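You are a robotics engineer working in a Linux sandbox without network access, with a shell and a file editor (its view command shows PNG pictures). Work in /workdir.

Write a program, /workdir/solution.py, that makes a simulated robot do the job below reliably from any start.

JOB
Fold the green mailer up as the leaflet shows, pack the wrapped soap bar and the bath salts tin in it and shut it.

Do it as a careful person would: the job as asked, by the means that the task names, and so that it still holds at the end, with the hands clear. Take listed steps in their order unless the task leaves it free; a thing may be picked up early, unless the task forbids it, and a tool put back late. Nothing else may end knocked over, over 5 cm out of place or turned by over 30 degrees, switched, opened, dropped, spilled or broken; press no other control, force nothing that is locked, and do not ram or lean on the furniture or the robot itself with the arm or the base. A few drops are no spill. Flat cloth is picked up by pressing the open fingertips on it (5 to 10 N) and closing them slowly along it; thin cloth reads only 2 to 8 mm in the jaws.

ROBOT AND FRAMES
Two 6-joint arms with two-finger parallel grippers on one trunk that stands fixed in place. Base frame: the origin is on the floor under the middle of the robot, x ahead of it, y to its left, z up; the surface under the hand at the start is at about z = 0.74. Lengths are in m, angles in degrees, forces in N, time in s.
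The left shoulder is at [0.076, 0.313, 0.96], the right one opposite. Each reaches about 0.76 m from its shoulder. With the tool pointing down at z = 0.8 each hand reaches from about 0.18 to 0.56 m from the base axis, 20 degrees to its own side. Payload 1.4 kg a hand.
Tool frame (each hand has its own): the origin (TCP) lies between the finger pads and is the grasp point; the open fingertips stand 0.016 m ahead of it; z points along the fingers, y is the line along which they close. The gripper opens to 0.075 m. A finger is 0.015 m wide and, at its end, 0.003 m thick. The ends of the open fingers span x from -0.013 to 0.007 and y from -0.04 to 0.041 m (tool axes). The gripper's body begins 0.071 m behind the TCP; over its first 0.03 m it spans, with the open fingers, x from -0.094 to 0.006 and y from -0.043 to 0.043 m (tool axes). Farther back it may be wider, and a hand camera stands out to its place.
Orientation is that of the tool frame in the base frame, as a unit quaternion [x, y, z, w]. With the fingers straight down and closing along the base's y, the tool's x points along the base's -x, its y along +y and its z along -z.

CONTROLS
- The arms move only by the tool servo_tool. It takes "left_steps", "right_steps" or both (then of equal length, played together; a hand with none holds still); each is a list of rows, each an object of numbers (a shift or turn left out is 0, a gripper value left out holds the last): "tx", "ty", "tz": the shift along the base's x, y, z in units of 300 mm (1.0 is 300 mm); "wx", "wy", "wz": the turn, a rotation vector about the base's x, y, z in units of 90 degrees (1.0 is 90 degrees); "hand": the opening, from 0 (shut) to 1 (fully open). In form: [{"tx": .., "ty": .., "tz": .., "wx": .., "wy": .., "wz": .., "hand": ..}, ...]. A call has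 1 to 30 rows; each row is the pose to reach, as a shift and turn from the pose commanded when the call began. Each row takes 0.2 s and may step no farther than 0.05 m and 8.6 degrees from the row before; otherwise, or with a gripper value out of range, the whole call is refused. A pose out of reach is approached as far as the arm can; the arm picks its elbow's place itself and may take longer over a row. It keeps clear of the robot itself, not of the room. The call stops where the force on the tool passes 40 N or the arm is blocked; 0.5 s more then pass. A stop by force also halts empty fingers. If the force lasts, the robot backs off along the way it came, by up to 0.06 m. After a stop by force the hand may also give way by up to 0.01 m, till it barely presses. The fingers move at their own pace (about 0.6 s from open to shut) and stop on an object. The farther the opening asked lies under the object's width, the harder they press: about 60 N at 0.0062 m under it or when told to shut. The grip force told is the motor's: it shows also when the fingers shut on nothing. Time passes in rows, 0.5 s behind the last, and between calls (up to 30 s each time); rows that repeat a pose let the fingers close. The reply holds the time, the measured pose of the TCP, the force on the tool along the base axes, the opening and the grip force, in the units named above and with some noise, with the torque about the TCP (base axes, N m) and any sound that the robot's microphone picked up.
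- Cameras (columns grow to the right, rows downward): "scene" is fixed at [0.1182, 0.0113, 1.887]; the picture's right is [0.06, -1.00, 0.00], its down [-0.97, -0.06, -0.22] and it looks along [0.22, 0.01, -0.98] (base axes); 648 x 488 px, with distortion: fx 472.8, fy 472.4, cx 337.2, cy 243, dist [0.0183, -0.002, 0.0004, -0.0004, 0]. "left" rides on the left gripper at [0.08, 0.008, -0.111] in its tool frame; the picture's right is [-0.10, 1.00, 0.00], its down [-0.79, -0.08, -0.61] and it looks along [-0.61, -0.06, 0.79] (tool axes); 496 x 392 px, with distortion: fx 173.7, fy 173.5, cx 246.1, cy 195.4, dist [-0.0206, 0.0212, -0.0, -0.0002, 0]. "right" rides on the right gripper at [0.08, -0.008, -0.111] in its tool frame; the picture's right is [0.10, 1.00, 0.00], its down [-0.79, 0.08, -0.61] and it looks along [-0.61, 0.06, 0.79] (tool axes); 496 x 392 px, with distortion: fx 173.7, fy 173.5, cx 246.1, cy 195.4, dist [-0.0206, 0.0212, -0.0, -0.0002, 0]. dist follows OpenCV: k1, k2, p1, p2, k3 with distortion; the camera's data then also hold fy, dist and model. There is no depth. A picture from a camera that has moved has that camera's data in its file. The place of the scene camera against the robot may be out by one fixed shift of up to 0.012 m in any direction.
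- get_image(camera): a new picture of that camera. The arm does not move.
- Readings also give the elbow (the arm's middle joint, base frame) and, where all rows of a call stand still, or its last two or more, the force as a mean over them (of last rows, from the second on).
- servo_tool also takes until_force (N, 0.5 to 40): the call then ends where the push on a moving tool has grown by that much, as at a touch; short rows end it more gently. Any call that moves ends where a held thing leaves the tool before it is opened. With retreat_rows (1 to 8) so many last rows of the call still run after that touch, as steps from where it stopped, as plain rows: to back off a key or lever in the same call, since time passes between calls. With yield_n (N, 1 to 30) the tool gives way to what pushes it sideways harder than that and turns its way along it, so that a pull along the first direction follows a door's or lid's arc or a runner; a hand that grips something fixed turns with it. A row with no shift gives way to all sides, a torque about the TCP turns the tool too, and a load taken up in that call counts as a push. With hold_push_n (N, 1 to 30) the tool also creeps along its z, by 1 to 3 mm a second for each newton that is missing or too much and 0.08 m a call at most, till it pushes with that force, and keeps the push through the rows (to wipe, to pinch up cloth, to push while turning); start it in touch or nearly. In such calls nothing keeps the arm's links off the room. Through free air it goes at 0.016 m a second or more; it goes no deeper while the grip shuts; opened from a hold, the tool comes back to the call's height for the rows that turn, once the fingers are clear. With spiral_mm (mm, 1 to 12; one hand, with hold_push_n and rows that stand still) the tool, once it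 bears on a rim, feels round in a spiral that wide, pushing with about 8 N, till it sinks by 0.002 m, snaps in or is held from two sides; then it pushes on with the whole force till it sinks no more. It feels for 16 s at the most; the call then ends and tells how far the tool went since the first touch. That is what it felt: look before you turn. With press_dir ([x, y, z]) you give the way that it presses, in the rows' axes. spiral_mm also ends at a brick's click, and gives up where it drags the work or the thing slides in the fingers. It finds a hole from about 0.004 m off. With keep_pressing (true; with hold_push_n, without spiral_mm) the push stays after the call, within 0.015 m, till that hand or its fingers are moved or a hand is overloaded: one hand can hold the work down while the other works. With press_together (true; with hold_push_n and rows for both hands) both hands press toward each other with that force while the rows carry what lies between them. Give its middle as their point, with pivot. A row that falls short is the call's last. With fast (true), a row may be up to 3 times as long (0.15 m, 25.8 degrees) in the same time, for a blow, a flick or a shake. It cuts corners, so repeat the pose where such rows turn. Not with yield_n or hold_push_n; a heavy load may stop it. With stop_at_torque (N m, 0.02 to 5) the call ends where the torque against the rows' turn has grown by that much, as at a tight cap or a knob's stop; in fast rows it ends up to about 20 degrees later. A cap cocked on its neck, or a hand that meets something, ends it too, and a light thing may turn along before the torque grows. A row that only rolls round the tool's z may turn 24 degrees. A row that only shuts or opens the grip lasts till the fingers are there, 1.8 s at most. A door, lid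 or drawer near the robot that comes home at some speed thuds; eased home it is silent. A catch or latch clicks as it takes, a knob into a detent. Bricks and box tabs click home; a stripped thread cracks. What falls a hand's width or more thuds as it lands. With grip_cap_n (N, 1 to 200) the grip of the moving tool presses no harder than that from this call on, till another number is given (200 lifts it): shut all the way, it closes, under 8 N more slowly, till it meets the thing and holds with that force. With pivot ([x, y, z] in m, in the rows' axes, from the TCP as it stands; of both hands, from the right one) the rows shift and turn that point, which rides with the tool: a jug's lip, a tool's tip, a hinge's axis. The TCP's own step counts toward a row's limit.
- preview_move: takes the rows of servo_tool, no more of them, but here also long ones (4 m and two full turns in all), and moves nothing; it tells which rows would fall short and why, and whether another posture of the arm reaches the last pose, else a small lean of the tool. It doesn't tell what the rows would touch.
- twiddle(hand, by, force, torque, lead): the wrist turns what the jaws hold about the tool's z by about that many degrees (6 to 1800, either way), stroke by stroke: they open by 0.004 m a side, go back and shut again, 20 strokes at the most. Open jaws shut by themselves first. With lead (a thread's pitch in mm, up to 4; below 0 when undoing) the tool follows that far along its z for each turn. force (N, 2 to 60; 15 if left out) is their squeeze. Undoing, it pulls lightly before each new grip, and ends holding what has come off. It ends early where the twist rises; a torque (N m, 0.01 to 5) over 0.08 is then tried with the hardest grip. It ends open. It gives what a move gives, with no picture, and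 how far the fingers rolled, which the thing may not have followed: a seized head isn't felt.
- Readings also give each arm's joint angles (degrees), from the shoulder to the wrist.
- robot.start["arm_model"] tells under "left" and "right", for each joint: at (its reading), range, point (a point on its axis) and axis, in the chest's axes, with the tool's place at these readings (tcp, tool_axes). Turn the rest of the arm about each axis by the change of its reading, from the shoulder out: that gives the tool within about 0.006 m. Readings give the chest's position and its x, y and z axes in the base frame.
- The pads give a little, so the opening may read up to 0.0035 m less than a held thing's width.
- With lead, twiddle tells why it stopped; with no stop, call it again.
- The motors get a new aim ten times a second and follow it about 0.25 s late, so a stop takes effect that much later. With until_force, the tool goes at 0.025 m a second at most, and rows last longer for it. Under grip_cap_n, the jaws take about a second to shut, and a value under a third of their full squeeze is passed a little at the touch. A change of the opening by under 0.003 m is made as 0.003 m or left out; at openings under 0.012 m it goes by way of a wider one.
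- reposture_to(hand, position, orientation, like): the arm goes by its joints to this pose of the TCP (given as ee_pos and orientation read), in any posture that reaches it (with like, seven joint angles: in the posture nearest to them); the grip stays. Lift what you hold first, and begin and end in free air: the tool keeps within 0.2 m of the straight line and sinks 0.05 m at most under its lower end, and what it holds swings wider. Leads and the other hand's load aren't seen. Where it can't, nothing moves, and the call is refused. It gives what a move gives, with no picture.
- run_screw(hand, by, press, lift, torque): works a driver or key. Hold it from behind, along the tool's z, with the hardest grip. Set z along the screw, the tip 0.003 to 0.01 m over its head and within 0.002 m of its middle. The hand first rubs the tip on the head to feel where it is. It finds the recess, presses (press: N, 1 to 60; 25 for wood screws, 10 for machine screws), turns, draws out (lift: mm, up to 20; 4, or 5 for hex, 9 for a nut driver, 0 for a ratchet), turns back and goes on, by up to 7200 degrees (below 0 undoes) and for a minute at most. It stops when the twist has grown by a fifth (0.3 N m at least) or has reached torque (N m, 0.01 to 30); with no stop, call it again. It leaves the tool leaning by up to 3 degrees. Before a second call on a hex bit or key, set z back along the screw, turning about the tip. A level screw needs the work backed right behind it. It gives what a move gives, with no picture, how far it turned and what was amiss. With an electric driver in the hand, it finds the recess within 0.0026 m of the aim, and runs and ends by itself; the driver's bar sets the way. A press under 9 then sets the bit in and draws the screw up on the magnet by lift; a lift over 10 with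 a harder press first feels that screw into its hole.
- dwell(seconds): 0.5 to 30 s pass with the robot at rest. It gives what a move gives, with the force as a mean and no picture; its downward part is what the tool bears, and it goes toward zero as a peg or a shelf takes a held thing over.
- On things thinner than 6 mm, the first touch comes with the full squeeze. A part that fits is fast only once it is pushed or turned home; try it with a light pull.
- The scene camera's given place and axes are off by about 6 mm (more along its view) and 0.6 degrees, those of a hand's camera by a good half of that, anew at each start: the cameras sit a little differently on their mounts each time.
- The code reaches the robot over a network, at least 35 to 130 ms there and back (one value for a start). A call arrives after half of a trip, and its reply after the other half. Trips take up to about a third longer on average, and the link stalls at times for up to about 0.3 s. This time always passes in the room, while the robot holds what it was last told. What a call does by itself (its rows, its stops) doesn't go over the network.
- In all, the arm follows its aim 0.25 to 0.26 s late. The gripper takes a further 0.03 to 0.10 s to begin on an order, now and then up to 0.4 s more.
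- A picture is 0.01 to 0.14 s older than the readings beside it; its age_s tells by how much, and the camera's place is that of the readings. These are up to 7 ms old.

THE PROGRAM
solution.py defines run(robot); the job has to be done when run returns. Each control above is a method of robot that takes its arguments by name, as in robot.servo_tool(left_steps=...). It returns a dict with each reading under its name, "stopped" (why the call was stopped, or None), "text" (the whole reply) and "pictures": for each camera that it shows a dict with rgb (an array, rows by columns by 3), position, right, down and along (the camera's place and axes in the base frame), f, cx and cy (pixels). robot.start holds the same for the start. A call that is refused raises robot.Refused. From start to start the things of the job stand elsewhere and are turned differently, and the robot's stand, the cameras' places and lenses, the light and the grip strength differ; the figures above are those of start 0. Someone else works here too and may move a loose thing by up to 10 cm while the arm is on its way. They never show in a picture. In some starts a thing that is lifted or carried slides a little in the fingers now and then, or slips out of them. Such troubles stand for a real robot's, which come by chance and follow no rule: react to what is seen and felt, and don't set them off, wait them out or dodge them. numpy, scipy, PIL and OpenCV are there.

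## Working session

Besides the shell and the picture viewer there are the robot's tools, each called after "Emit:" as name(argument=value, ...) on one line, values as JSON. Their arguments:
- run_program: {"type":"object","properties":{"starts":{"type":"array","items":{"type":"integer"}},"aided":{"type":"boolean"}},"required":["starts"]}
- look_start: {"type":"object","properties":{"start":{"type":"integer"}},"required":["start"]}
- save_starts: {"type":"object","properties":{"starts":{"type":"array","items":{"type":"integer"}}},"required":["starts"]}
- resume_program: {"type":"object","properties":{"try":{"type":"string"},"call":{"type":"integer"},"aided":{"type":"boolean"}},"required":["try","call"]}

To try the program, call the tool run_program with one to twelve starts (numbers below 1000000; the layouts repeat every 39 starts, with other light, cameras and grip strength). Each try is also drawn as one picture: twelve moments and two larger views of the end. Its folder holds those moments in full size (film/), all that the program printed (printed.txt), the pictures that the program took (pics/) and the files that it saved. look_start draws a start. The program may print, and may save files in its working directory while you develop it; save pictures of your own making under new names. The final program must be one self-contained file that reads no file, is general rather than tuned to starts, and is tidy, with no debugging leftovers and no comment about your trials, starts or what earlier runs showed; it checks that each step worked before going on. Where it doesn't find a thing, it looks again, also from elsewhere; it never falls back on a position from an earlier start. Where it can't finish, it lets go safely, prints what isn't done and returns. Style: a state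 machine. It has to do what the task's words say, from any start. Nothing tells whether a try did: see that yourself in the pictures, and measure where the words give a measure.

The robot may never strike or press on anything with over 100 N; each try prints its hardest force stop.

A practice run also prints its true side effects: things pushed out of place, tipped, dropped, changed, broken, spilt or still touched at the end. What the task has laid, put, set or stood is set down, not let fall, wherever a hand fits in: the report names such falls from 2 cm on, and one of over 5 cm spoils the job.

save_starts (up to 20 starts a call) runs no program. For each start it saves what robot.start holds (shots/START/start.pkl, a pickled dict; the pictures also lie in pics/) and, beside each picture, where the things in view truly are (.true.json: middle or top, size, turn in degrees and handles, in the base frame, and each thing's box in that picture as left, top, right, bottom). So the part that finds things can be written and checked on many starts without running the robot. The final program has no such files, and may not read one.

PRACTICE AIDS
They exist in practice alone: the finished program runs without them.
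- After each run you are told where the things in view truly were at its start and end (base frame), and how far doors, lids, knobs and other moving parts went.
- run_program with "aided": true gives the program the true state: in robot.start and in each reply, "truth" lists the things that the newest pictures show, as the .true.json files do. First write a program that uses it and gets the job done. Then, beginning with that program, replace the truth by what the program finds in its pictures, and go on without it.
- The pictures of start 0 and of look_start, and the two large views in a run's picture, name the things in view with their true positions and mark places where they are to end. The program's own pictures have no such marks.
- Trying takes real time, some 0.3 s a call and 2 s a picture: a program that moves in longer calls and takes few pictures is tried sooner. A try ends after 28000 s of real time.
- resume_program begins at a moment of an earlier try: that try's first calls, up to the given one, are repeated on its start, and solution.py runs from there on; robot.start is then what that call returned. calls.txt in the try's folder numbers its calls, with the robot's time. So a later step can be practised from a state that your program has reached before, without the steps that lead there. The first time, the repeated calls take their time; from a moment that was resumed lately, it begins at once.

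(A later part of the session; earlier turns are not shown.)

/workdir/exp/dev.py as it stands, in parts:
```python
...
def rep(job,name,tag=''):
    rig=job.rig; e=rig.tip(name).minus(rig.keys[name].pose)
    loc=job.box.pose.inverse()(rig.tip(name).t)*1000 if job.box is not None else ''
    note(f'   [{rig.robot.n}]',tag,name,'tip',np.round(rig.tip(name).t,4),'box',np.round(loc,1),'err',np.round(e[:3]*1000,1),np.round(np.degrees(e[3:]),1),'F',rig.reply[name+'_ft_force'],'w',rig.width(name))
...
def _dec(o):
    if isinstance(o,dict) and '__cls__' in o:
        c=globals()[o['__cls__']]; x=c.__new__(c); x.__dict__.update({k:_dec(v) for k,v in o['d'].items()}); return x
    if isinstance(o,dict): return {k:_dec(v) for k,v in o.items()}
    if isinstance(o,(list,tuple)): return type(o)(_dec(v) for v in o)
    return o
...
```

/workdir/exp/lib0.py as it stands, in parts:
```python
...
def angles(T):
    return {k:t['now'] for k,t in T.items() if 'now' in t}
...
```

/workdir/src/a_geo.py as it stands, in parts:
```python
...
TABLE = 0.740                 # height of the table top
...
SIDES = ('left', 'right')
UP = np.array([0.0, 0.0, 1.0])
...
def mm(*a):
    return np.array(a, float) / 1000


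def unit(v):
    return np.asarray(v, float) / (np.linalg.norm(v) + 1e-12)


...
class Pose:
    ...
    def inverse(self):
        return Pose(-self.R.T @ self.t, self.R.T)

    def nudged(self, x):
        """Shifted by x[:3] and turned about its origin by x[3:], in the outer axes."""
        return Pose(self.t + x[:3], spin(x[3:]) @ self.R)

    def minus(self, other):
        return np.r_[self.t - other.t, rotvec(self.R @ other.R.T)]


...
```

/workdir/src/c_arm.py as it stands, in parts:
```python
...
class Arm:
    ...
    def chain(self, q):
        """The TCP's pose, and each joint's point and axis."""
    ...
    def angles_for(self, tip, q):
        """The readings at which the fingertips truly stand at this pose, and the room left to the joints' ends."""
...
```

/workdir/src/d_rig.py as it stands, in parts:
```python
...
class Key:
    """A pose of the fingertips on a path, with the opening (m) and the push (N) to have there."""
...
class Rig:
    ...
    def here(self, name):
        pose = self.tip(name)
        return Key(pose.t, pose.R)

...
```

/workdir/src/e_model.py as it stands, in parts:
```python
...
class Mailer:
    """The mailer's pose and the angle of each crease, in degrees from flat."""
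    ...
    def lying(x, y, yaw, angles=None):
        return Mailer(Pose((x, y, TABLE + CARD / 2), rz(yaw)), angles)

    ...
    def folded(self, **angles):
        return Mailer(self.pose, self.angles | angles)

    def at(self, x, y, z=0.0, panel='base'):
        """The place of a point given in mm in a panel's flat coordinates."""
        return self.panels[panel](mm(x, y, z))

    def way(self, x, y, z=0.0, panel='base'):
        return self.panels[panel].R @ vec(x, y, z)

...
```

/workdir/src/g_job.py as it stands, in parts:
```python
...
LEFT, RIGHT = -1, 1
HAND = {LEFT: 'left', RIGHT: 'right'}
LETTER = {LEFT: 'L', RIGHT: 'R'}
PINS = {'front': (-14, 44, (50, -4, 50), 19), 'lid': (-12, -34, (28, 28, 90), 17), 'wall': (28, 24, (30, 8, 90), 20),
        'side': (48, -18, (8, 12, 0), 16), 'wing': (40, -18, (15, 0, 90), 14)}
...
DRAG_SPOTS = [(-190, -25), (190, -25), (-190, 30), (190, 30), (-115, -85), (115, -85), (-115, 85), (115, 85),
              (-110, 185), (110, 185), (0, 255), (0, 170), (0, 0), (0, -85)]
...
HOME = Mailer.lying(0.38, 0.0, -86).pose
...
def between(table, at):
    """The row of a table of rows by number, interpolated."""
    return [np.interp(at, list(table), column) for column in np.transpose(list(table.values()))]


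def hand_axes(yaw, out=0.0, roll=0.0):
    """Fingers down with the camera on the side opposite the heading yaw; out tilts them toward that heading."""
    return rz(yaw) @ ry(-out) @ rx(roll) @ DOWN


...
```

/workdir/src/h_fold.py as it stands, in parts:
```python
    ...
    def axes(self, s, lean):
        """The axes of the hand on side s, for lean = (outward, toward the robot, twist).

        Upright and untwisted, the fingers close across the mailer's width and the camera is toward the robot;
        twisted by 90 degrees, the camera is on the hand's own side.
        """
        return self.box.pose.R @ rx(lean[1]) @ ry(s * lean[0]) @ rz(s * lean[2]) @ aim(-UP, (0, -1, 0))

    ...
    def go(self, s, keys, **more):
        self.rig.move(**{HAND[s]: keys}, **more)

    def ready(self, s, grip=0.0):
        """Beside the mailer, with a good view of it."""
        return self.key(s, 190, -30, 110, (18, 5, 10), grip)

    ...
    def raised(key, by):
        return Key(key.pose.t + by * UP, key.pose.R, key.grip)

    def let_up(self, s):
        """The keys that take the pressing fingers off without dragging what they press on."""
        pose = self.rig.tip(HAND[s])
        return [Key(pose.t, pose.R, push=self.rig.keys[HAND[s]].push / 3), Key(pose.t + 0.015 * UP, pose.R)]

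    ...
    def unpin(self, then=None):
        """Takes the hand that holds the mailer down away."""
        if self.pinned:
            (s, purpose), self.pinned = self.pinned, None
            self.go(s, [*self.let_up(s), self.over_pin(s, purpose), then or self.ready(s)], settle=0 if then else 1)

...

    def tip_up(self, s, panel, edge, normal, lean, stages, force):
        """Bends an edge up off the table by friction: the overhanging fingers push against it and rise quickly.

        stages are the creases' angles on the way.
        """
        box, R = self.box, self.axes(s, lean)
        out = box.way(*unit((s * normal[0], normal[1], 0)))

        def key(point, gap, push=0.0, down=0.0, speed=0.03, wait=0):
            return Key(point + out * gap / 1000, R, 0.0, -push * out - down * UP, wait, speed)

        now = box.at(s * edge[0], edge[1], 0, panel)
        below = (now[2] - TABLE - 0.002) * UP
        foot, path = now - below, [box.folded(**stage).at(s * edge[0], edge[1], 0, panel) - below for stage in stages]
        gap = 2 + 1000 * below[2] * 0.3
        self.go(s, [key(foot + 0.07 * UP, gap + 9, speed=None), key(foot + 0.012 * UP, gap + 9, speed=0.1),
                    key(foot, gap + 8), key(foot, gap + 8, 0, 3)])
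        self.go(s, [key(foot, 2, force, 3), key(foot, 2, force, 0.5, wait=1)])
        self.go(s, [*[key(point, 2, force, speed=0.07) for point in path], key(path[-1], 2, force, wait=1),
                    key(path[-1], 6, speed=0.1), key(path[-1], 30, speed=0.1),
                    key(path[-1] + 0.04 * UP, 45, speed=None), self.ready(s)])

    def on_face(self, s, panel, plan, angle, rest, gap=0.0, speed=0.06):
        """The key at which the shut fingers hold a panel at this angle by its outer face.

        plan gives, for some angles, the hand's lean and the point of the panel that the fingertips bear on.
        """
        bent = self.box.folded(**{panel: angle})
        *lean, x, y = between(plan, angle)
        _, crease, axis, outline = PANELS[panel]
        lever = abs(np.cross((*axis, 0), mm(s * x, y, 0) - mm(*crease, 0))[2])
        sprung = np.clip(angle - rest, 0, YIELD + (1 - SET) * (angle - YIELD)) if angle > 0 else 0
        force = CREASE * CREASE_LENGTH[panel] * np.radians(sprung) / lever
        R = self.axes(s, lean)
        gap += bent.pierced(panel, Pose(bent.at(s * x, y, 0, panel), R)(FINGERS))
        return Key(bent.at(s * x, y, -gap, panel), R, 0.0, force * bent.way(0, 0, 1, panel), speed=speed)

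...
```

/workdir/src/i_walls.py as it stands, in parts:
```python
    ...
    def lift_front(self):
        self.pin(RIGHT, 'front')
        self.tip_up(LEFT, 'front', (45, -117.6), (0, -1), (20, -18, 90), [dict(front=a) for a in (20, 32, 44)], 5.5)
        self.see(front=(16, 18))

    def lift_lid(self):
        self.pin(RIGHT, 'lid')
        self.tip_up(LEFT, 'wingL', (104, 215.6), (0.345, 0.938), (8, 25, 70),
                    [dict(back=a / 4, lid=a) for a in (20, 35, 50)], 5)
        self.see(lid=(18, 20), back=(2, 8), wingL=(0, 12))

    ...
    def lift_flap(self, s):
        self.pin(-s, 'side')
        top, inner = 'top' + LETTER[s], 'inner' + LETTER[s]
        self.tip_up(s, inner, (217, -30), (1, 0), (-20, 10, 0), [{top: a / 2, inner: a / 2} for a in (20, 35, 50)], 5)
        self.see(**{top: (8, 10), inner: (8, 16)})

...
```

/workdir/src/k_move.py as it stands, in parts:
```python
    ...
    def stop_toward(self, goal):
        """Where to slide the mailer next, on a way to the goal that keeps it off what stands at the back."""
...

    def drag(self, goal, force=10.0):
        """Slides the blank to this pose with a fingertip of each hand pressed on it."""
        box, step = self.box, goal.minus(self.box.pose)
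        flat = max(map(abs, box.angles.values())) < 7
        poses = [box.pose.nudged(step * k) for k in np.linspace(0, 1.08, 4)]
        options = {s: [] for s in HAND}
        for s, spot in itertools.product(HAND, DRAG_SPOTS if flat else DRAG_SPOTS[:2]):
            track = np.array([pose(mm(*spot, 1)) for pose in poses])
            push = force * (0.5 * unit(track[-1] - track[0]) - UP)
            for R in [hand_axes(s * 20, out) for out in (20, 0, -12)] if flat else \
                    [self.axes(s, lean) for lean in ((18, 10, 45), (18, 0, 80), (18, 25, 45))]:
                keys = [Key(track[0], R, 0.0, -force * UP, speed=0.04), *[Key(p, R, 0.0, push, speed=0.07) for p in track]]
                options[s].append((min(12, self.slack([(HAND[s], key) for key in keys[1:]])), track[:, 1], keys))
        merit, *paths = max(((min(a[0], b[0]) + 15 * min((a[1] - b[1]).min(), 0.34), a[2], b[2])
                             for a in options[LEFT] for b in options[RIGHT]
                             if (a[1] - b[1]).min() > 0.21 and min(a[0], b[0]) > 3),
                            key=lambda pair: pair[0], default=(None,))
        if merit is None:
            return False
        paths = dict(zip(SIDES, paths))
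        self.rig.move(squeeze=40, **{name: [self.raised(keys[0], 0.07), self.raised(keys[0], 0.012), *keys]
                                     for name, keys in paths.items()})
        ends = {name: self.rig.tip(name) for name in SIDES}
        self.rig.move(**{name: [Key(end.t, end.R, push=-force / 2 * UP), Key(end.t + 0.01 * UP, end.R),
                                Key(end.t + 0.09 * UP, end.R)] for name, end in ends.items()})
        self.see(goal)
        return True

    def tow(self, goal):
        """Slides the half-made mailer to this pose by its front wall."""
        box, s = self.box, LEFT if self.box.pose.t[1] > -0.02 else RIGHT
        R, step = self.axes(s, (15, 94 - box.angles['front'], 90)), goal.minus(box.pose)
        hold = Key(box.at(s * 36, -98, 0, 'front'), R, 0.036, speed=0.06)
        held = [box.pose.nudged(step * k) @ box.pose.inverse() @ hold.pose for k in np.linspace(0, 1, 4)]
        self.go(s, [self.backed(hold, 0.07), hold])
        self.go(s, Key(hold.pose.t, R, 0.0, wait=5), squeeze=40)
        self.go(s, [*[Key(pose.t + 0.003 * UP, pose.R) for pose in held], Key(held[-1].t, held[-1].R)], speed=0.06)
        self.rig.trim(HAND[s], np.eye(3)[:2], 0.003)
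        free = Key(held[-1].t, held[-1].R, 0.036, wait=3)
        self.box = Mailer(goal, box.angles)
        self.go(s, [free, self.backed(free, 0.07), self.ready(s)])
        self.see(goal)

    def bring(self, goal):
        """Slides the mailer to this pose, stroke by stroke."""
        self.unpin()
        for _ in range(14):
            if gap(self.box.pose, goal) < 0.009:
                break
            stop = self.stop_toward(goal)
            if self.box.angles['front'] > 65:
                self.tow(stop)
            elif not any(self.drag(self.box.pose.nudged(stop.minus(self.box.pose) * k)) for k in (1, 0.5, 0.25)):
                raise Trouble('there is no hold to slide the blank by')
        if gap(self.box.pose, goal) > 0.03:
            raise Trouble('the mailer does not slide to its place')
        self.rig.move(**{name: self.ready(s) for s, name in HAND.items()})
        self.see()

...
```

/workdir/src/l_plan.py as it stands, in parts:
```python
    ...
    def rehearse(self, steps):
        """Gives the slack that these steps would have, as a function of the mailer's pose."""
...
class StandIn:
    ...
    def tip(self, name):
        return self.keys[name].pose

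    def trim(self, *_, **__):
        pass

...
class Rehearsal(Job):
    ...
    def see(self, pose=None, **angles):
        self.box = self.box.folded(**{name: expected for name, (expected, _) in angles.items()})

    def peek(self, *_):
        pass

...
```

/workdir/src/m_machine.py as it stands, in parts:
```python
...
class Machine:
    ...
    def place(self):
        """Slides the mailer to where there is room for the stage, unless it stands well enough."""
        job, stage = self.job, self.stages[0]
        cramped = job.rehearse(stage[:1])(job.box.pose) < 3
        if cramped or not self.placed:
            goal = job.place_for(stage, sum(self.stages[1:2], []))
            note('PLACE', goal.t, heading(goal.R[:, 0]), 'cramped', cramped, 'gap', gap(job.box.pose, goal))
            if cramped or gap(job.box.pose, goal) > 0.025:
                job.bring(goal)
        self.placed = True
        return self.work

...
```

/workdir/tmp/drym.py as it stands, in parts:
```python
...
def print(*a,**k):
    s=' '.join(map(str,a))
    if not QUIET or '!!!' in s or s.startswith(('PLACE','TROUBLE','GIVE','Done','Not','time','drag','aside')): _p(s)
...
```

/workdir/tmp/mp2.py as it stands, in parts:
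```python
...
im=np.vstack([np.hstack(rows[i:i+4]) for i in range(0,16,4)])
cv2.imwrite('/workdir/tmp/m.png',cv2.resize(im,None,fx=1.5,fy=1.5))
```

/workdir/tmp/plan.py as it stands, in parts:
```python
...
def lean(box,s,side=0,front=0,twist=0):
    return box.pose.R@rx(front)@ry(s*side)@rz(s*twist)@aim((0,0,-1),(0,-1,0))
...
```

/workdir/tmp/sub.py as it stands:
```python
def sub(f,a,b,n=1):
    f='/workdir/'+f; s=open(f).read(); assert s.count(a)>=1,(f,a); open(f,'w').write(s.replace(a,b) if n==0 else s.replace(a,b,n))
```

```bash
cd /workdir && cat > tmp/st.py <<'E'
"""exec this: gives load(state file) -> job, with the current src"""
import glob
exec(''.join(open(f).read() for f in sorted(glob.glob('/workdir/src/[a-y]_*.py')))+open('/workdir/exp/dev.py').read())
def note(*a): print(*a)
def load(f): return _dec(pickle.load(open(f if f.startswith('/') else '/workdir/runs/'+f,'rb')))
E
cat > tmp/a1.py <<'E'
exec(open('/workdir/tmp/st.py').read())
job=load('087_start5/state_85.pkl'); job.box=Mailer(HOME); job.table.far[:]=0.9
def pad(s,panel,edge,normal,lean,op=70):
    box=job.box; R=job.axes(s,lean); out=box.way(*unit((s*normal[0],normal[1],0)))
    across=R[:,1]*np.sign(R[:,1]@out)*op/2000
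    k=Key(box.at(s*edge[0],edge[1],1,panel)+out*0.01-across,R)
    q,room=job.rig.arms[HAND[s]].angles_for(k.pose,job.rig.arms[HAND[s]].rest)
    return round(room,1),np.round(np.degrees(q)).astype(int),round(across[2]*2000,1)
for o in (0,8,16,24):
    for f in (-4,-8,-12): print('lid',o,f,*pad(LEFT,'wingL',(104,215.6),(0.345,0.938),(o,f,70)))
for o in (0,8,16):
    print('front',o,*pad(LEFT,'front',(45,-117.6),(0,-1),(o,4,90)))
for s in (LEFT,RIGHT):
  for f in (0,10): print('flap',s,f,*pad(s,'innerL',(217,-30),(1,0),(4,f,0)))
for f in (0,10,20): print('wing side',f,*pad(LEFT,'wingL',(135.5,185),(1,0),(4,f,0)))
E
python3 tmp/a1.py
```

```text
lid 0 -4 -90.0 [ 25  90   6  85  90 -41] -4.6
lid 0 -8 -90.0 [ 25  90   6  88  88 -42] -9.2
lid 0 -12 -90.0 [ 24  90   5  92  86 -42] -13.7
lid 8 -4 -90.0 [ 23  88   7  81  83 -43] -7.9
lid 8 -8 -90.0 [ 22  89   7  85  81 -44] -12.5
lid 8 -12 -90.0 [ 22  89   6  89  79 -44] -16.9
lid 16 -4 -90.0 [ 21  86  10  77  75 -45] -11.2
lid 16 -8 -90.0 [ 20  87   9  81  74 -45] -15.7
lid 16 -12 -90.0 [ 20  88   9  85  72 -46] -20.1
lid 24 -4 -90.0 [ 18  84  16  72  68 -46] -14.3
lid 24 -8 -90.0 [ 18  84  16  76  66 -47] -18.8
lid 24 -12 -90.0 [ 17  86  11  82  65 -47] -23.2
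front 0 38.5 [ 57  38 106  30  95 -29] -4.9
front 8 42.1 [ 55  33 115  20  91 -32] -4.9
front 16 45.4 [ 52  28 123   9  86 -34] -4.9
flap -1 0 43.2 [ 19  32 118  25  88  22] -4.9
flap -1 10 39.1 [ 21  25 129  12  92  24] -4.8
flap 1 0 40.2 [ 14  36 110  32  85   9] -4.9
flap 1 10 45.1 [ 15  29 123  17  87  10] -4.8
wing side 0 -90.0 [19 89  7 79 88 22] -4.9
wing side 10 12.2 [20 71 40 54 92 23] -4.8
wing side 20 22.8 [21 58 67 31 96 23] -4.6
```

```bash
cd /workdir && cat > tmp/seem.py <<'E'
"""seem.py cols scale cam files...: montage of see dumps"""
import sys,pickle,cv2,numpy as np
cols,sc,cams=int(sys.argv[1]),float(sys.argv[2]),sys.argv[3].split(','); ims=[]
for f in sys.argv[4:]:
    for v in pickle.load(open(f,'rb'))['views']:
        if v['name'] in cams:
            im=cv2.imdecode(np.frombuffer(v['png'],np.uint8),1); im=cv2.resize(im,(496,392)) if v['name']=='scene' else im
            im=cv2.resize(im,None,fx=sc,fy=sc,interpolation=cv2.INTER_AREA); cv2.putText(im,f[-22:-4],(4,14),0,0.45,(0,0,255),1); ims.append(im)
while len(ims)%cols: ims.append(np.zeros_like(ims[0]))
cv2.imwrite('/workdir/tmp/m.png',np.vstack([np.hstack(ims[i:i+cols]) for i in range(0,len(ims),cols)]))
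E
rm -f tmp/m.png; python3 tmp/seem.py 5 0.65 left runs/087_start19/see_01{12,18,24,30,36}.pkl runs/087_start26/see_01{42,48,54,60,66}.pkl $(ls runs/087_start1/see_* | tail -5); grep -A1 "STEP" runs/087_start1/log.txt | grep STEP; grep "SEE" runs/087_start1/log.txt | tail -14 | cut -c1-100
```

```text
STEP lift the front wall 1
STEP lift the front wall 2
STEP lift the front wall 3
STEP lift the front wall 4
STEP lift the lid 1
STEP lift the lid 2
STEP lift the lid 3
STEP lift the lid 4
STEP lift the lid 5
[226] SEE M [0.429, -0.015, 0.741] yaw -97.0 tilt 0 front=15
[231] SEE M [0.41, -0.01, 0.741] yaw -92.0 tilt 0 front=15
[236] SEE M [0.395, -0.008, 0.741] yaw -89.0 tilt 0 front=15
[241] SEE M [0.392, -0.009, 0.741] yaw -88.0 tilt 0 front=15
[246] SEE M [0.392, -0.009, 0.741] yaw -88.0 tilt 0 front=15
[251] SEE M [0.391, -0.009, 0.741] yaw -88.0 tilt 0 front=15
[256] SEE M [0.39, -0.009, 0.741] yaw -88.0 tilt 0 front=15
[260] SEE M [0.39, -0.009, 0.741] yaw -88.0 tilt 0 front=15
[264] SEE M [0.393, -0.007, 0.741] yaw -88.0 tilt 0 front=15
[270] SEE M [0.393, -0.007, 0.741] yaw -88.0 tilt 0 front=15
[276] SEE M [0.393, -0.007, 0.741] yaw -88.0 tilt 0 front=15
[282] SEE M [0.393, -0.007, 0.741] yaw -88.0 tilt 0 front=15
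[288] SEE M [0.393, -0.006, 0.741] yaw -88.0 tilt 0 front=15
[294] SEE M [0.394, -0.006, 0.741] yaw -88.0 tilt 0 front=15
```

View /workdir/tmp/m.png

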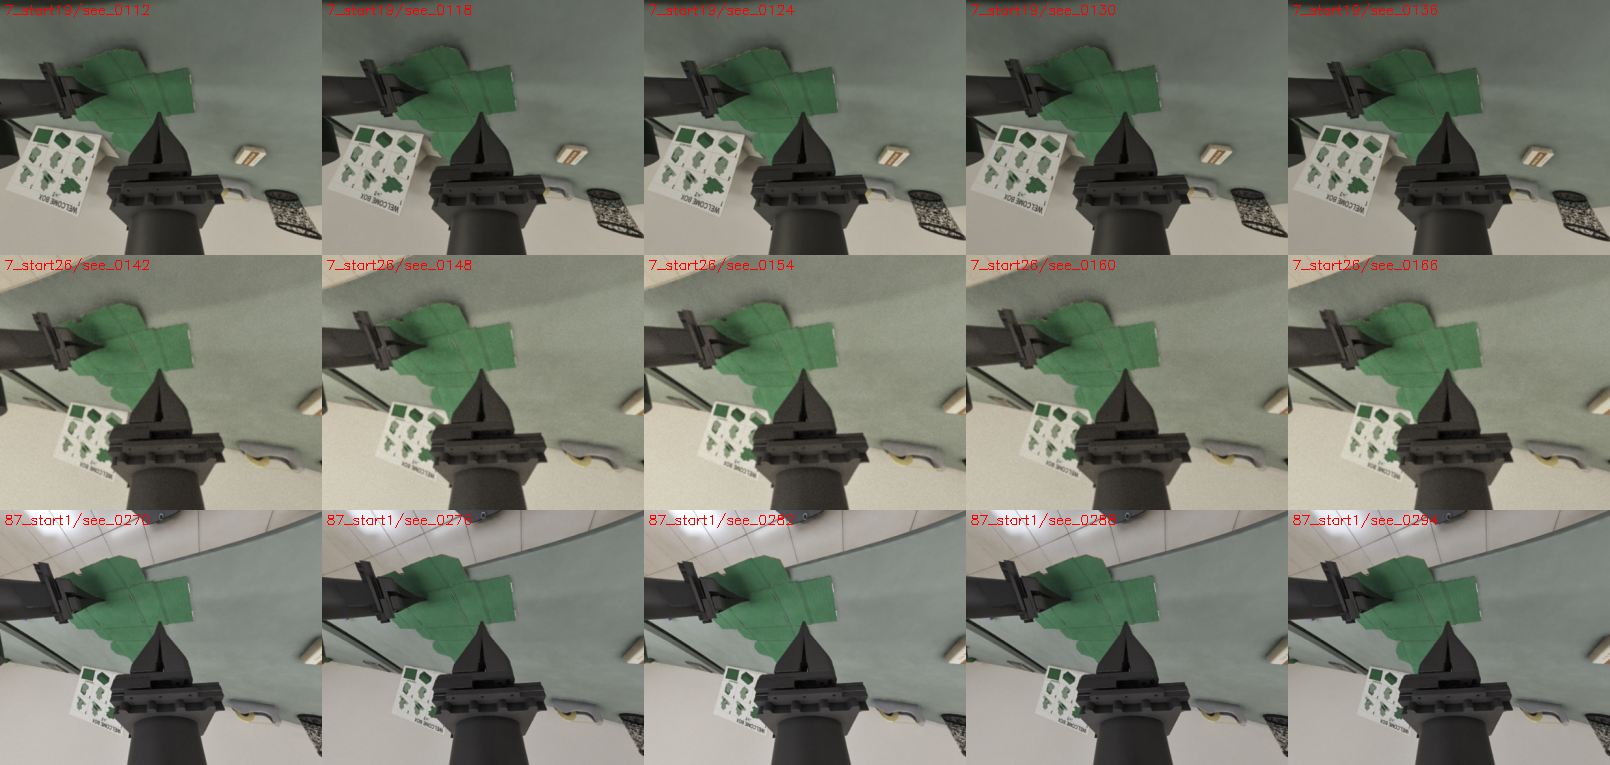

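```bash
cd /workdir && sed -n '60,63p;79,80p;97,98p' runs/087_start8/calls.txt | cut -c1-200; cat > tmp/a2.py <<'E'
exec(open('/workdir/tmp/st.py').read())
class Stop(Exception): pass
def show(f,goal,at=None):
    job=load(f)
    if at: job.box=Mailer(job.shift@Mailer.lying(*at).pose)
    def move(squeeze=None,**paths):
        for n,keys in paths.items():
            arm=job.rig.arms[n]; q=arm.rest
            for k in (keys[2],keys[-1]):
                q,room=arm.angles_for(k.pose,q); pose,points,axes=arm.chain(q); J=np.vstack([np.cross(axes,pose.t-points).T,axes.T])
                print('  ',n,k.pose.t,'spot',np.round(job.box.pose.inverse()(keys[2].pose.t)*1000)[:2],'z',k.pose.R[:,2].round(2),'q',np.degrees(q).round(),round(room),'elbow',points[2],'F/Nm',np.abs(np.linalg.inv(J.T)[:3]).sum(1).round(0))
        raise Stop
    job.rig.move=move
    try: job.drag(job.stop_toward(goal))
    except Stop: pass
show('087_start8/state_37.pkl',HOME); show('087_start8/state_37.pkl',HOME,(0.419,0.003,-94));show('087_start8/state_37.pkl',HOME,(0.405,0.002,-94))
show('087_start1/state_37.pkl',Mailer.lying(0.452,0,-98).pose);show('087_start5/state_37.pkl',HOME);show('087_start26/state_37.pkl',HOME,(0.39,-0.005,-83))
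E
python3 tmp/a2.py
```

```text
60 90.1 s get_image
61 96.8 s servo_tool
62 98.2 s servo_tool
63 99.5 s servo_tool
79 120.0 s servo_tool
80 121.3 s servo_tool
97 141.3 s servo_tool
98 142.6 s servo_tool
   left [0.421  0.1734 0.742 ] spot [-190.  -25.] z [ 0.32 -0.12 -0.94] q [ 18.  33. 118.  10.  89.  -2.] 43 elbow [0.2148 0.2496 1.1821] F/Nm [11.  9.  7.]
   left [0.3355 0.1888 0.742 ] spot [-190.  -25.] z [ 0.32 -0.12 -0.94] q [ 21.  20. 140.   0.  90.   1.] 28 elbow [0.1633 0.2606 1.208 ] F/Nm [11. 11.  9.]
   right [ 0.3957 -0.2058  0.742 ] spot [190. -25.] z [ 0.32  0.12 -0.94] q [ 16.  28. 127.   3.  88.  -2.] 47 elbow [ 0.1969 -0.2607  1.1939] F/Nm [11.  9.  8.]
   right [ 0.3661 -0.19    0.742 ] spot [190. -25.] z [ 0.32  0.12 -0.94] q [ 20.  24. 133.   1.  89.   2.] 42 elbow [ 0.1801 -0.2555  1.2008] F/Nm [11. 10.  8.]
   left [0.4069 0.1869 0.742 ] spot [-190.  -25.] z [ 0.32 -0.12 -0.94] q [ 17.  30. 123.   8.  88.  -3.] 45 elbow [0.2058 0.2563 1.1885] F/Nm [11.  9.  7.]
   left [0.3366 0.1877 0.742 ] spot [-190.  -25.] z [ 0.32 -0.12 -0.94] q [ 21.  20. 140.   0.  90.   1.] 29 elbow [0.1641 0.26   1.2076] F/Nm [11. 11.  9.]
   right [ 0.3744 -0.1917  0.742 ] spot [190. -25.] z [ 0.32  0.12 -0.94] q [ 20.  25. 131.   1.  89.   1.] 44 elbow [ 0.1849 -0.2557  1.1988] F/Nm [11. 10.  8.]
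   right [ 0.3679 -0.191   0.742 ] spot [190. -25.] z [ 0.32  0.12 -0.94] q [ 20.  24. 133.   1.  89.   1.] 42 elbow [ 0.181  -0.2558  1.2005] F/Nm [11. 10.  8.]
   left [0.3928 0.1861 0.742 ] spot [-190.  -25.] z [ 0.32 -0.12 -0.94] q [ 18.  28. 126.   6.  89.  -2.] 47 elbow [0.1977 0.2564 1.1929] F/Nm [11.  9.  8.]
   left [0.3378 0.1877 0.742 ] spot [-190.  -25.] z [ 0.32 -0.12 -0.94] q [ 21.  20. 140.   0.  90.   1.] 30 elbow [0.1647 0.26   1.2074] F/Nm [11. 11.  9.]
   right [ 0.3603 -0.1925  0.742 ] spot [190. -25.] z [ 0.32  0.12 -0.94] q [ 20.  23. 134.  -0.  89.   2.] 41 elbow [ 0.1765 -0.257   1.2025] F/Nm [11. 10.  8.]
   right [ 0.369 -0.191  0.742] spot [190. -25.] z [ 0.32  0.12 -0.94] q [ 20.  24. 132.   1.  89.   1.] 43 elbow [ 0.1817 -0.2557  1.2002] F/Nm [11. 10.  8.]
   left [0.3613 0.1047 0.742 ] spot [-190.  -25.] z [ 0.32 -0.12 -0.94] q [ 35.  29. 124.   5.  94.  15.] 46 elbow [0.1806 0.2149 1.191 ] F/Nm [11. 11.  7.]
   left [0.4613 0.1967 0.742 ] spot [-190.  -25.] z [ 0.32 -0.12 -0.94] q [ 16.  37. 108.  11.  87.  -4.] 39 elbow [0.2332 0.2516 1.1701] F/Nm [12.  8.  6.]
   right [ 0.4868 -0.254   0.742 ] spot [190. -25.] z [ 0.32  0.12 -0.94] q [  4.  41. 103.  19.  87. -11.] 37 elbow [ 0.2515 -0.2848  1.1602] F/Nm [11.  6.  6.]
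   right [ 0.3942 -0.1773  0.742 ] spot [190. -25.] z [ 0.32  0.12 -0.94] q [ 19.  29. 125.   8.  92.   3.] 46 elbow [ 0.2003 -0.251   1.1906] F/Nm [11. 10.  7.]
   left [0.3942 0.3188 0.742 ] spot [-190.  -25.] z [ 0.32 -0.12 -0.94] q [ -3.  26. 129.   3.  83. -22.] 46 elbow [0.1965 0.3066 1.1967] F/Nm [9. 8. 8.]
   left [0.349  0.2093 0.742 ] spot [-190.  -25.] z [ 0.32 -0.12 -0.94] q [ 19.  21. 138.  -2.  91.  -1.] 37 elbow [0.1685 0.2623 1.2062] F/Nm [11. 10.  9.]
   right [ 0.3454 -0.0018  0.742 ] spot [115.  85.] z [ 0.32  0.12 -0.94] q [ 46.  38. 107.  16.  98.  23.] 38 elbow [ 0.1876 -0.1673  1.1667] F/Nm [11. 12.  6.]
   right [ 0.4567 -0.0966  0.742 ] spot [115.  85.] z [ 0.32  0.12 -0.94] q [26. 43. 98. 18. 92.  4.] 35 elbow [ 0.2405 -0.2119  1.1521] F/Nm [13. 10.  6.]
   left [0.3413 0.1829 0.742 ] spot [-190.  -25.] z [ 0.32 -0.12 -0.94] q [ 23.  22. 137.   1.  92.   3.] 34 elbow [0.1692 0.2529 1.2047] F/Nm [11. 11.  9.]
   left [0.3419 0.1882 0.742 ] spot [-190.  -25.] z [ 0.32 -0.12 -0.94] q [ 22.  22. 138.   1.  91.   2.] 34 elbow [0.1691 0.2552 1.2051] F/Nm [11. 11.  9.]
   right [ 0.389  -0.1941  0.742 ] spot [190. -25.] z [ 0.32  0.12 -0.94] q [ 18.  28. 127.   5.  90.  -5.] 47 elbow [ 0.1952 -0.2568  1.1942] F/Nm [11.  9.  8.]
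   right [ 0.3667 -0.191   0.742 ] spot [190. -25.] z [ 0.32  0.12 -0.94] q [ 20.  25. 133.   3.  90.  -3.] 42 elbow [ 0.1823 -0.2566  1.2001] F/Nm [11. 10.  8.]
```

View /workdir/runs/087_start8/film.png

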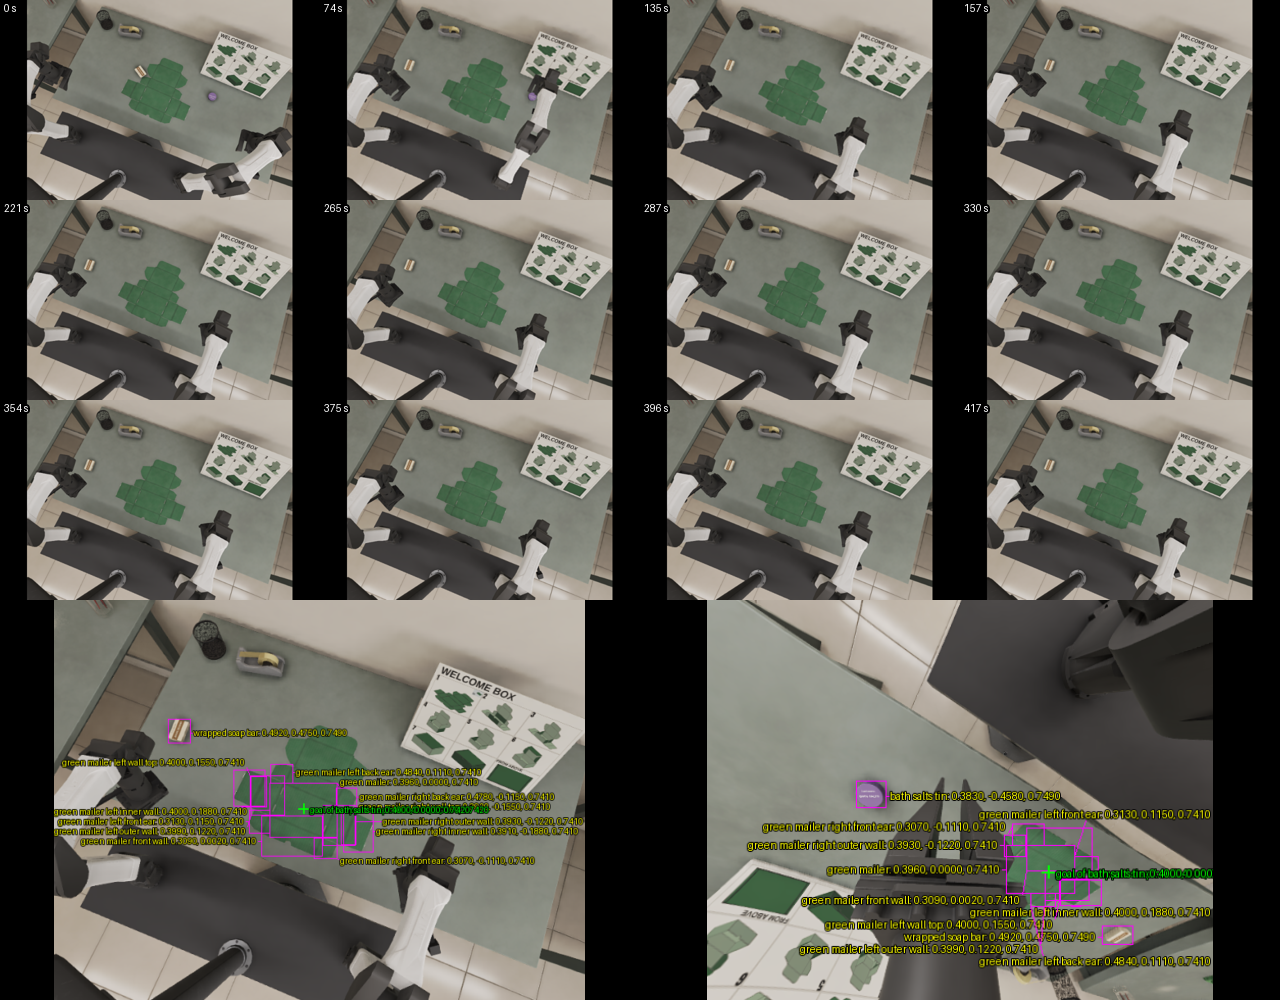

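```bash
cd /workdir && cat > tmp/ed.py <<'E'
exec(open('/workdir/tmp/sub.py').read())
import re
s=open('src/h_fold.py').read()
a=s.index("    def tip_up("); b=s.index("    def on_face(")
s=s[:a]+'''    def tip_up(self, s, panel, edge, normal, leans, stages, force, opening=0.0):
        """Bends an edge up off the table by friction: a finger pushes against it and rises.

        stages are the creases' angles on the way, and leans the hand's first and last lean.  An open hand stands
        astride the edge and pushes with the pad of its outer finger.
        """
        box, point = self.box, (s * edge[0], edge[1], 0, panel)
        out = box.way(*unit((s * normal[0], normal[1], 0)))
        below = box.at(*point)[2] - TABLE - 0.002
        path = [shape.at(*point) - below * UP for shape in (box, *[box.folded(**stage) for stage in stages])]

        def key(stage, gap, push=0.0, down=0.0, up=0.0, speed=0.03, wait=0):
            R = self.axes(s, between(dict(zip((0, len(stages)), leans)), stage % len(path)))
            finger = R[:, 1] * np.sign(R[:, 1] @ out) * (opening / 2 if opening else -0.002)
            return Key(path[stage] + out * gap / 1000 - finger + up * UP, R, opening, -push * out - down * UP, wait, speed)

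        gap = 8 + 300 * below
        self.go(s, [key(0, gap + 1, up=0.07, speed=None), key(0, gap + 1, up=0.012, speed=0.1), key(0, gap), key(0, gap, 0, 4)])
        self.go(s, [key(0, 0, force, 4), key(0, 0, force, 0.5, wait=1)])
        self.go(s, [*[key(stage, 0, force, speed=0.07) for stage in range(1, len(path))], key(-1, 0, force, wait=1)])
        self.peek(s, 'tipped')
        self.go(s, [key(-1, 4, speed=0.1), key(-1, 26, up=0.008, speed=0.1), key(-1, 36, up=0.06, speed=None), self.ready(s)])

'''+s[b:]
open('src/h_fold.py','w').write(s)
sub('src/i_walls.py',"""(45, -117.6), (0, -1), (20, -18, 90), [dict(front=a) for a in (20, 32, 44)], 5.5)""",
"""(55, -117.6), (0, -1), [(8, 4, 90), (16, -16, 90)],
                    [dict(front=a) for a in (18, 32, 45)], 6, 0.066)""")
sub('src/i_walls.py',"(0.345, 0.938), (8, 25, 70),","(0.345, 0.938), [(8, 25, 70)] * 2,")
sub('src/i_walls.py',"""(1, 0), (-20, 10, 0), [{top: a / 2, inner: a / 2} for a in (20, 35, 50)], 5)""",
"""(1, 0), [(4, 6, 0), (-18, 10, 0)],
                    [{top: a / 2, inner: a / 2} for a in (20, 35, 50)], 5.5, 0.066)""")
s=open('src/k_move.py').read()
a=s.index("    def drag("); b=s.index("    def tow(")
s=s[:a]+'''    def drag(self, goal, force=7.0):
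        """Slides the blank to this pose with a fingertip of each hand pressed on it; tells whether there was a hold."""
        box, step = self.box, goal.minus(self.box.pose)
        flat = max(map(abs, box.angles.values())) < 7
        poses = [box.pose.nudged(step * k) for k in np.linspace(0, 1, 4)]
        options = {s: [] for s in HAND}
        for s, spot in itertools.product(HAND, DRAG_SPOTS if flat else DRAG_SPOTS[:2]):
            track = np.array([pose(mm(*spot, 2)) for pose in poses])
            for R in [hand_axes(s * 40, out) for out in (4, 20, -12)] if flat else \\
                    [self.axes(s, lean) for lean in ((10, 0, 45), (18, 0, 80), (18, 25, 45))]:
                slack = self.slack([(HAND[s], Key(point, R, push=-force * UP)) for point in track])
                options[s].append((min(12, slack), track, R))
        pairs = [(min(a[0], b[0]) + 15 * min((a[1] - b[1])[:, 1].min(), 0.34), a, b)
                 for a in options[LEFT] for b in options[RIGHT]
                 if (a[1] - b[1])[:, 1].min() > 0.22 and min(a[0], b[0]) > 3]
        if not pairs:
            return False
        holds = dict(zip(SIDES, max(pairs, key=lambda pair: pair[0])[1:]))
        self.rig.move(squeeze=40, **{name: [Key(track[0] + 0.07 * UP, R, 0.0), Key(track[0] + 0.014 * UP, R, speed=0.1),
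                                            Key(track[0], R, speed=0.025), Key(track[0], R, push=-force * UP, wait=1)]
                                     for name, (_, track, R) in holds.items()})
        for name in SIDES: rep(self, name, 'down')
        self.rig.move(speed=0.07, **{name: [Key(point + self.rig.tip(name).t - track[0] + 0.001 * UP, R,
                                                push=force * (0.3 * unit(track[-1] - track[0]) - UP)) for point in track]
                                     for name, (_, track, R) in holds.items()})
        for name in SIDES:
            rep(self, name, 'dragged')
            self.rig.trim(name, np.eye(3)[:2], 0.004, 0.03)
        for name in SIDES: rep(self, name, 'trimmed')
        self.rig.move(**{name: [*self.let_up(s), self.raised(self.rig.here(name), 0.09)] for s, name in HAND.items()})
        self.see(goal)
        return True

'''+s[b:]
open('src/k_move.py','w').write(s)
sub('src/h_fold.py',"""push=self.rig.keys[HAND[s]].push / 3), Key""","""push=self.rig.keys[HAND[s]].push * UP / 3), Key""")
sub('src/k_move.py','''    def bring(self, goal):
        """Slides the mailer to this pose, stroke by stroke."""
        self.unpin()
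        for _ in range(14):
            if gap(self.box.pose, goal) < 0.009:
                break
''','''    def bring(self, goal, slack):
        """Slides the mailer, stroke by stroke, till it is near the goal and has about as much slack as there."""
        self.unpin()
        enough = min(slack(goal), 9) - 2.5
        for _ in range(12):
            left = gap(self.box.pose, goal)
            if left < 0.007 or left < 0.02 and slack(self.box.pose) > enough:
                break
''')
sub('src/m_machine.py',"job.bring(goal)","job.bring(goal, job.rehearse(stage))")
E
python3 tmp/ed.py && grep -n "rep\b\|def note\|def rep" tmp/dry.py | head; for s in 8 1 5 26; do python3 tmp/drym.py $s q 2>&1 | cut -c1-200 | tail -22 & 
[ $s = 1 ] && wait; done; wait
```

```text
4:exec(src[:src.index('_look=Rig.look')].replace("def note(*a):\n    with open('log.txt','a') as f: builtins.print(*a,file=f)","note=print"))
9:sync=obs=tell=rep=save=nothing; Job.peek=nothing
time 0
drag [ 0.4333 -0.0178] -94 clear 179
PLACE [0.38  0.    0.741] -85.99999999991401 cramped False gap 0.06082355454035457
drag [0.38 0.  ] -86 clear 232
tip_up:999 l rows 8 room 37@7 arm 22@6 !!! 
tip_up:1001 l rows 17 room 37@0 arm 25@0 !!! 
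PLACE [0.38  0.    0.741] -85.99999999991401 cramped False gap 9.943855727908532e-18
PLACE [0.38  0.    0.741] -85.99999999991401 cramped False gap 9.943855727908532e-18
PLACE [0.38  0.    0.741] -85.99999999991401 cramped False gap 9.943855727908532e-18
PLACE [0.38  0.    0.741] -85.99999999991401 cramped False gap 9.943855727908532e-18
tuck_in:1280 r rows 8 room 46@0 arm 29@7 !!! tuck-1@7 lid5@7
tuck_in:1283 r rows 5 room 43@4 arm 29@0 !!! tuck-1@3 lid-1@2
Done: the mailer is folded, packed and shut.
time 437 cpu 53
time 0
drag [ 0.4476 -0.0664] -71 clear 139
PLACE [ 0.44  -0.025  0.741] -73.999999999926 cramped False gap 0.04319353713469487
drag [ 0.44  -0.025] -74 clear 155
tip_up:999 l rows 8 room 30@6 arm 23@6 !!! 
tip_up:1001 l rows 17 room 30@0 arm 26@0 !!! 
PLACE [0.38  0.    0.741] -85.99999999991401 cramped False gap 0.07411272396951708
drag [0.38 0.  ] -86 clear 224
PLACE [0.38  0.    0.741] -85.99999999991401 cramped False gap 8.755623337874746e-18
PLACE [0.38  0.    0.741] -85.99999999991401 cramped False gap 8.755623337874746e-18
PLACE [0.38  0.    0.741] -85.99999999991401 cramped False gap 8.755623337874746e-18
tuck_in:1280 r rows 8 room 46@0 arm 29@7 !!! tuck-1@7 lid5@7
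tuck_in:1283 r rows 5 room 43@4 arm 29@0 !!! tuck-1@3 lid-1@2
Done: the mailer is folded, packed and shut.
time 451 cpu 56
time 0
drag [ 0.391  -0.0085] 45 clear 190
PLACE [0.38  0.    0.741] -85.99999999991401 cramped True gap 0.3895176700667488
drag [ 0.3885 -0.0065] 15 clear 169
drag [ 0.386  -0.0046] -15 clear 124
drag [ 0.3834 -0.0027] -45 clear 144
drag:1339 l rows 5 room 5@4  
drag [ 0.3809 -0.0007] -75 clear 103
drag [0.38 0.  ] -86 clear 69
tip_up:999 l rows 8 room 37@7 arm 22@6 !!! 
tip_up:1001 l rows 17 room 37@0 arm 25@0 !!! 
PLACE [0.38  0.    0.741] -85.99999999991401 cramped False gap 2.0548869499060515e-17
PLACE [0.38  0.    0.741] -85.99999999991401 cramped False gap 2.0548869499060515e-17
PLACE [0.38  0.    0.741] -85.99999999991401 cramped False gap 2.0548869499060515e-17
PLACE [0.38  0.    0.741] -85.99999999991401 cramped False gap 2.0548869499060515e-17
tuck_in:1280 r rows 8 room 46@0 arm 29@7 !!! tuck-1@7 lid5@7
tuck_in:1283 r rows 5 room 43@4 arm 29@0 !!! tuck-1@3 lid-1@2
Done: the mailer is folded, packed and shut.
time 470 cpu 61
drag [0.3691 0.028 ] -93 clear 50
drag [0.38 0.  ] -86 clear 40
tip_up:999 l rows 8 room 37@7 arm 22@6 !!! 
tip_up:1001 l rows 17 room 37@0 arm 25@0 !!! 
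PLACE [0.38  0.    0.741] -85.99999999991401 cramped False gap 3.011761544202347e-18
PLACE [ 0.368 -0.025  0.741] -101.999999999898 cramped False gap 0.05497891885573485
drag:1332 l rows 7 room 39@6  wingL-1@5 earBL6@6
drag:1339 l rows 5 room 36@4  wingL-1@1 earBL6@0
drag [ 0.368 -0.025] -102 clear 85
roll_side:1140 r rows 17 room -2@4 !!!  innerR-1@14
roll_side:1150 r rows 9 room 28@4 arm 27@2 !!! earBR5@8 earFR5@5
roll_side:1148 l rows 4 room 36@3 arm 22@3 !!! earFL4@2 earBL4@3
roll_side:1150 l rows 9 room 38@0 arm 27@0 !!! earBL5@8 earFL5@4
roll_side:1162 l rows 11 room 37@10 arm 27@4 !!! 
PLACE [ 0.368 -0.05   0.741] -93.999999999906 cramped True gap 0.03447347356499443
drag [ 0.368 -0.05 ] -94 clear 70
PLACE [0.38  0.    0.741] -85.99999999991401 cramped False gap 0.05663409202623778
drag [0.38 0.  ] -86 clear 393
tuck_in:1280 r rows 8 room 46@0 arm 29@7 !!! tuck-1@7 lid5@7
tuck_in:1283 r rows 5 room 43@4 arm 29@0 !!! tuck-1@3 lid-1@2
Done: the mailer is folded, packed and shut.
time 499 cpu 105
```

```bash
cd /workdir && sed -i "s/PINS = {'front': (-14, 44/PINS = {'front': (0, 44/" src/g_job.py; cat tmp/base.py; for d in runs/0[5-8]*_start8; do n=$(ls $d/view_* 2>/dev/null | wc -l); [ $n -gt 0 ] && echo -n "${d:5:3}:$n "; done; echo; python3 - <<'E'
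import pickle,glob
f=sorted(glob.glob('/workdir/runs/07*/view_*left.pkl'))[0]; d=pickle.load(open(f,'rb')); print(f,{k:(type(v).__name__,getattr(v,'shape',None)) for k,v in d.items()})
E
```

```text
import pickle,glob,sys,json
exec(''.join(open(f).read() for f in sorted(glob.glob('/workdir/src/[a-y]_*.py'))))
np.set_printoptions(precision=3,suppress=True,linewidth=200)
note=print
def loadview(f):
    d=pickle.load(open(f,'rb'))
    v=View(dict(rgb=d['rgb'],position=d['t'],right=d['R'][:,0],down=d['R'][:,1],along=d['R'][:,2],f=d['f'][0],fy=d['f'][1],cx=d['c'][0],cy=d['c'][1],dist=d['k']),d['name']); v.d=d
    if 'q' in d and d['name']!='scene': v.q=d['q'][d['name']]
    return v
def startof(s): return pickle.load(open(f'/workdir/shots/{s}/start.pkl','rb'))
def mkview(d):
    v=View(dict(rgb=d['rgb'],position=d['t'],right=d['R'][:,0],down=d['R'][:,1],along=d['R'][:,2],f=d['f'][0],fy=d['f'][1],cx=d['c'][0],cy=d['c'][1],dist=d['k']),d['name']); v.d=d; return v
def survey(s):
    L=pickle.load(open(sorted(glob.glob(f'/workdir/runs/*_start{s}/survey.pkl'))[-1],'rb')); (t,yaw),T=L[-1],L[-2]
    B=Mailer.lying(t[0],t[1],yaw); m=T['green mailer']; shift=B.pose@Mailer.lying(*m['centre'][:2],m['yaw']).pose.inverse()
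    return [mkview(d) for d in L[:-2]],B,T,shift
050:87 051:26 052:1 053:75 054:49 055:18 056:13 057:16 058:12 059:8 060:17 061:17 062:8 063:10 064:2 065:1 066:5 067:8 068:5 069:14 070:16 071:11 072:20 073:22 074:28 075:12 076:8 077:12 078:10 079:23 080:19 081:20 082:35 083:24 084:25 085:20 
/workdir/runs/070_start8/view_0091_left.pkl {'name': ('str', None), 'rgb': ('ndarray', (392, 496, 3)), 't': ('ndarray', (3,)), 'R': ('ndarray', (3, 3)), 'f': ('ndarray', (2,)), 'c': ('ndarray', (2,)), 'k': ('ndarray', (5,)), 'truth': ('dict', None), 'tips': ('dict', None), 'q': ('dict', None)}
```

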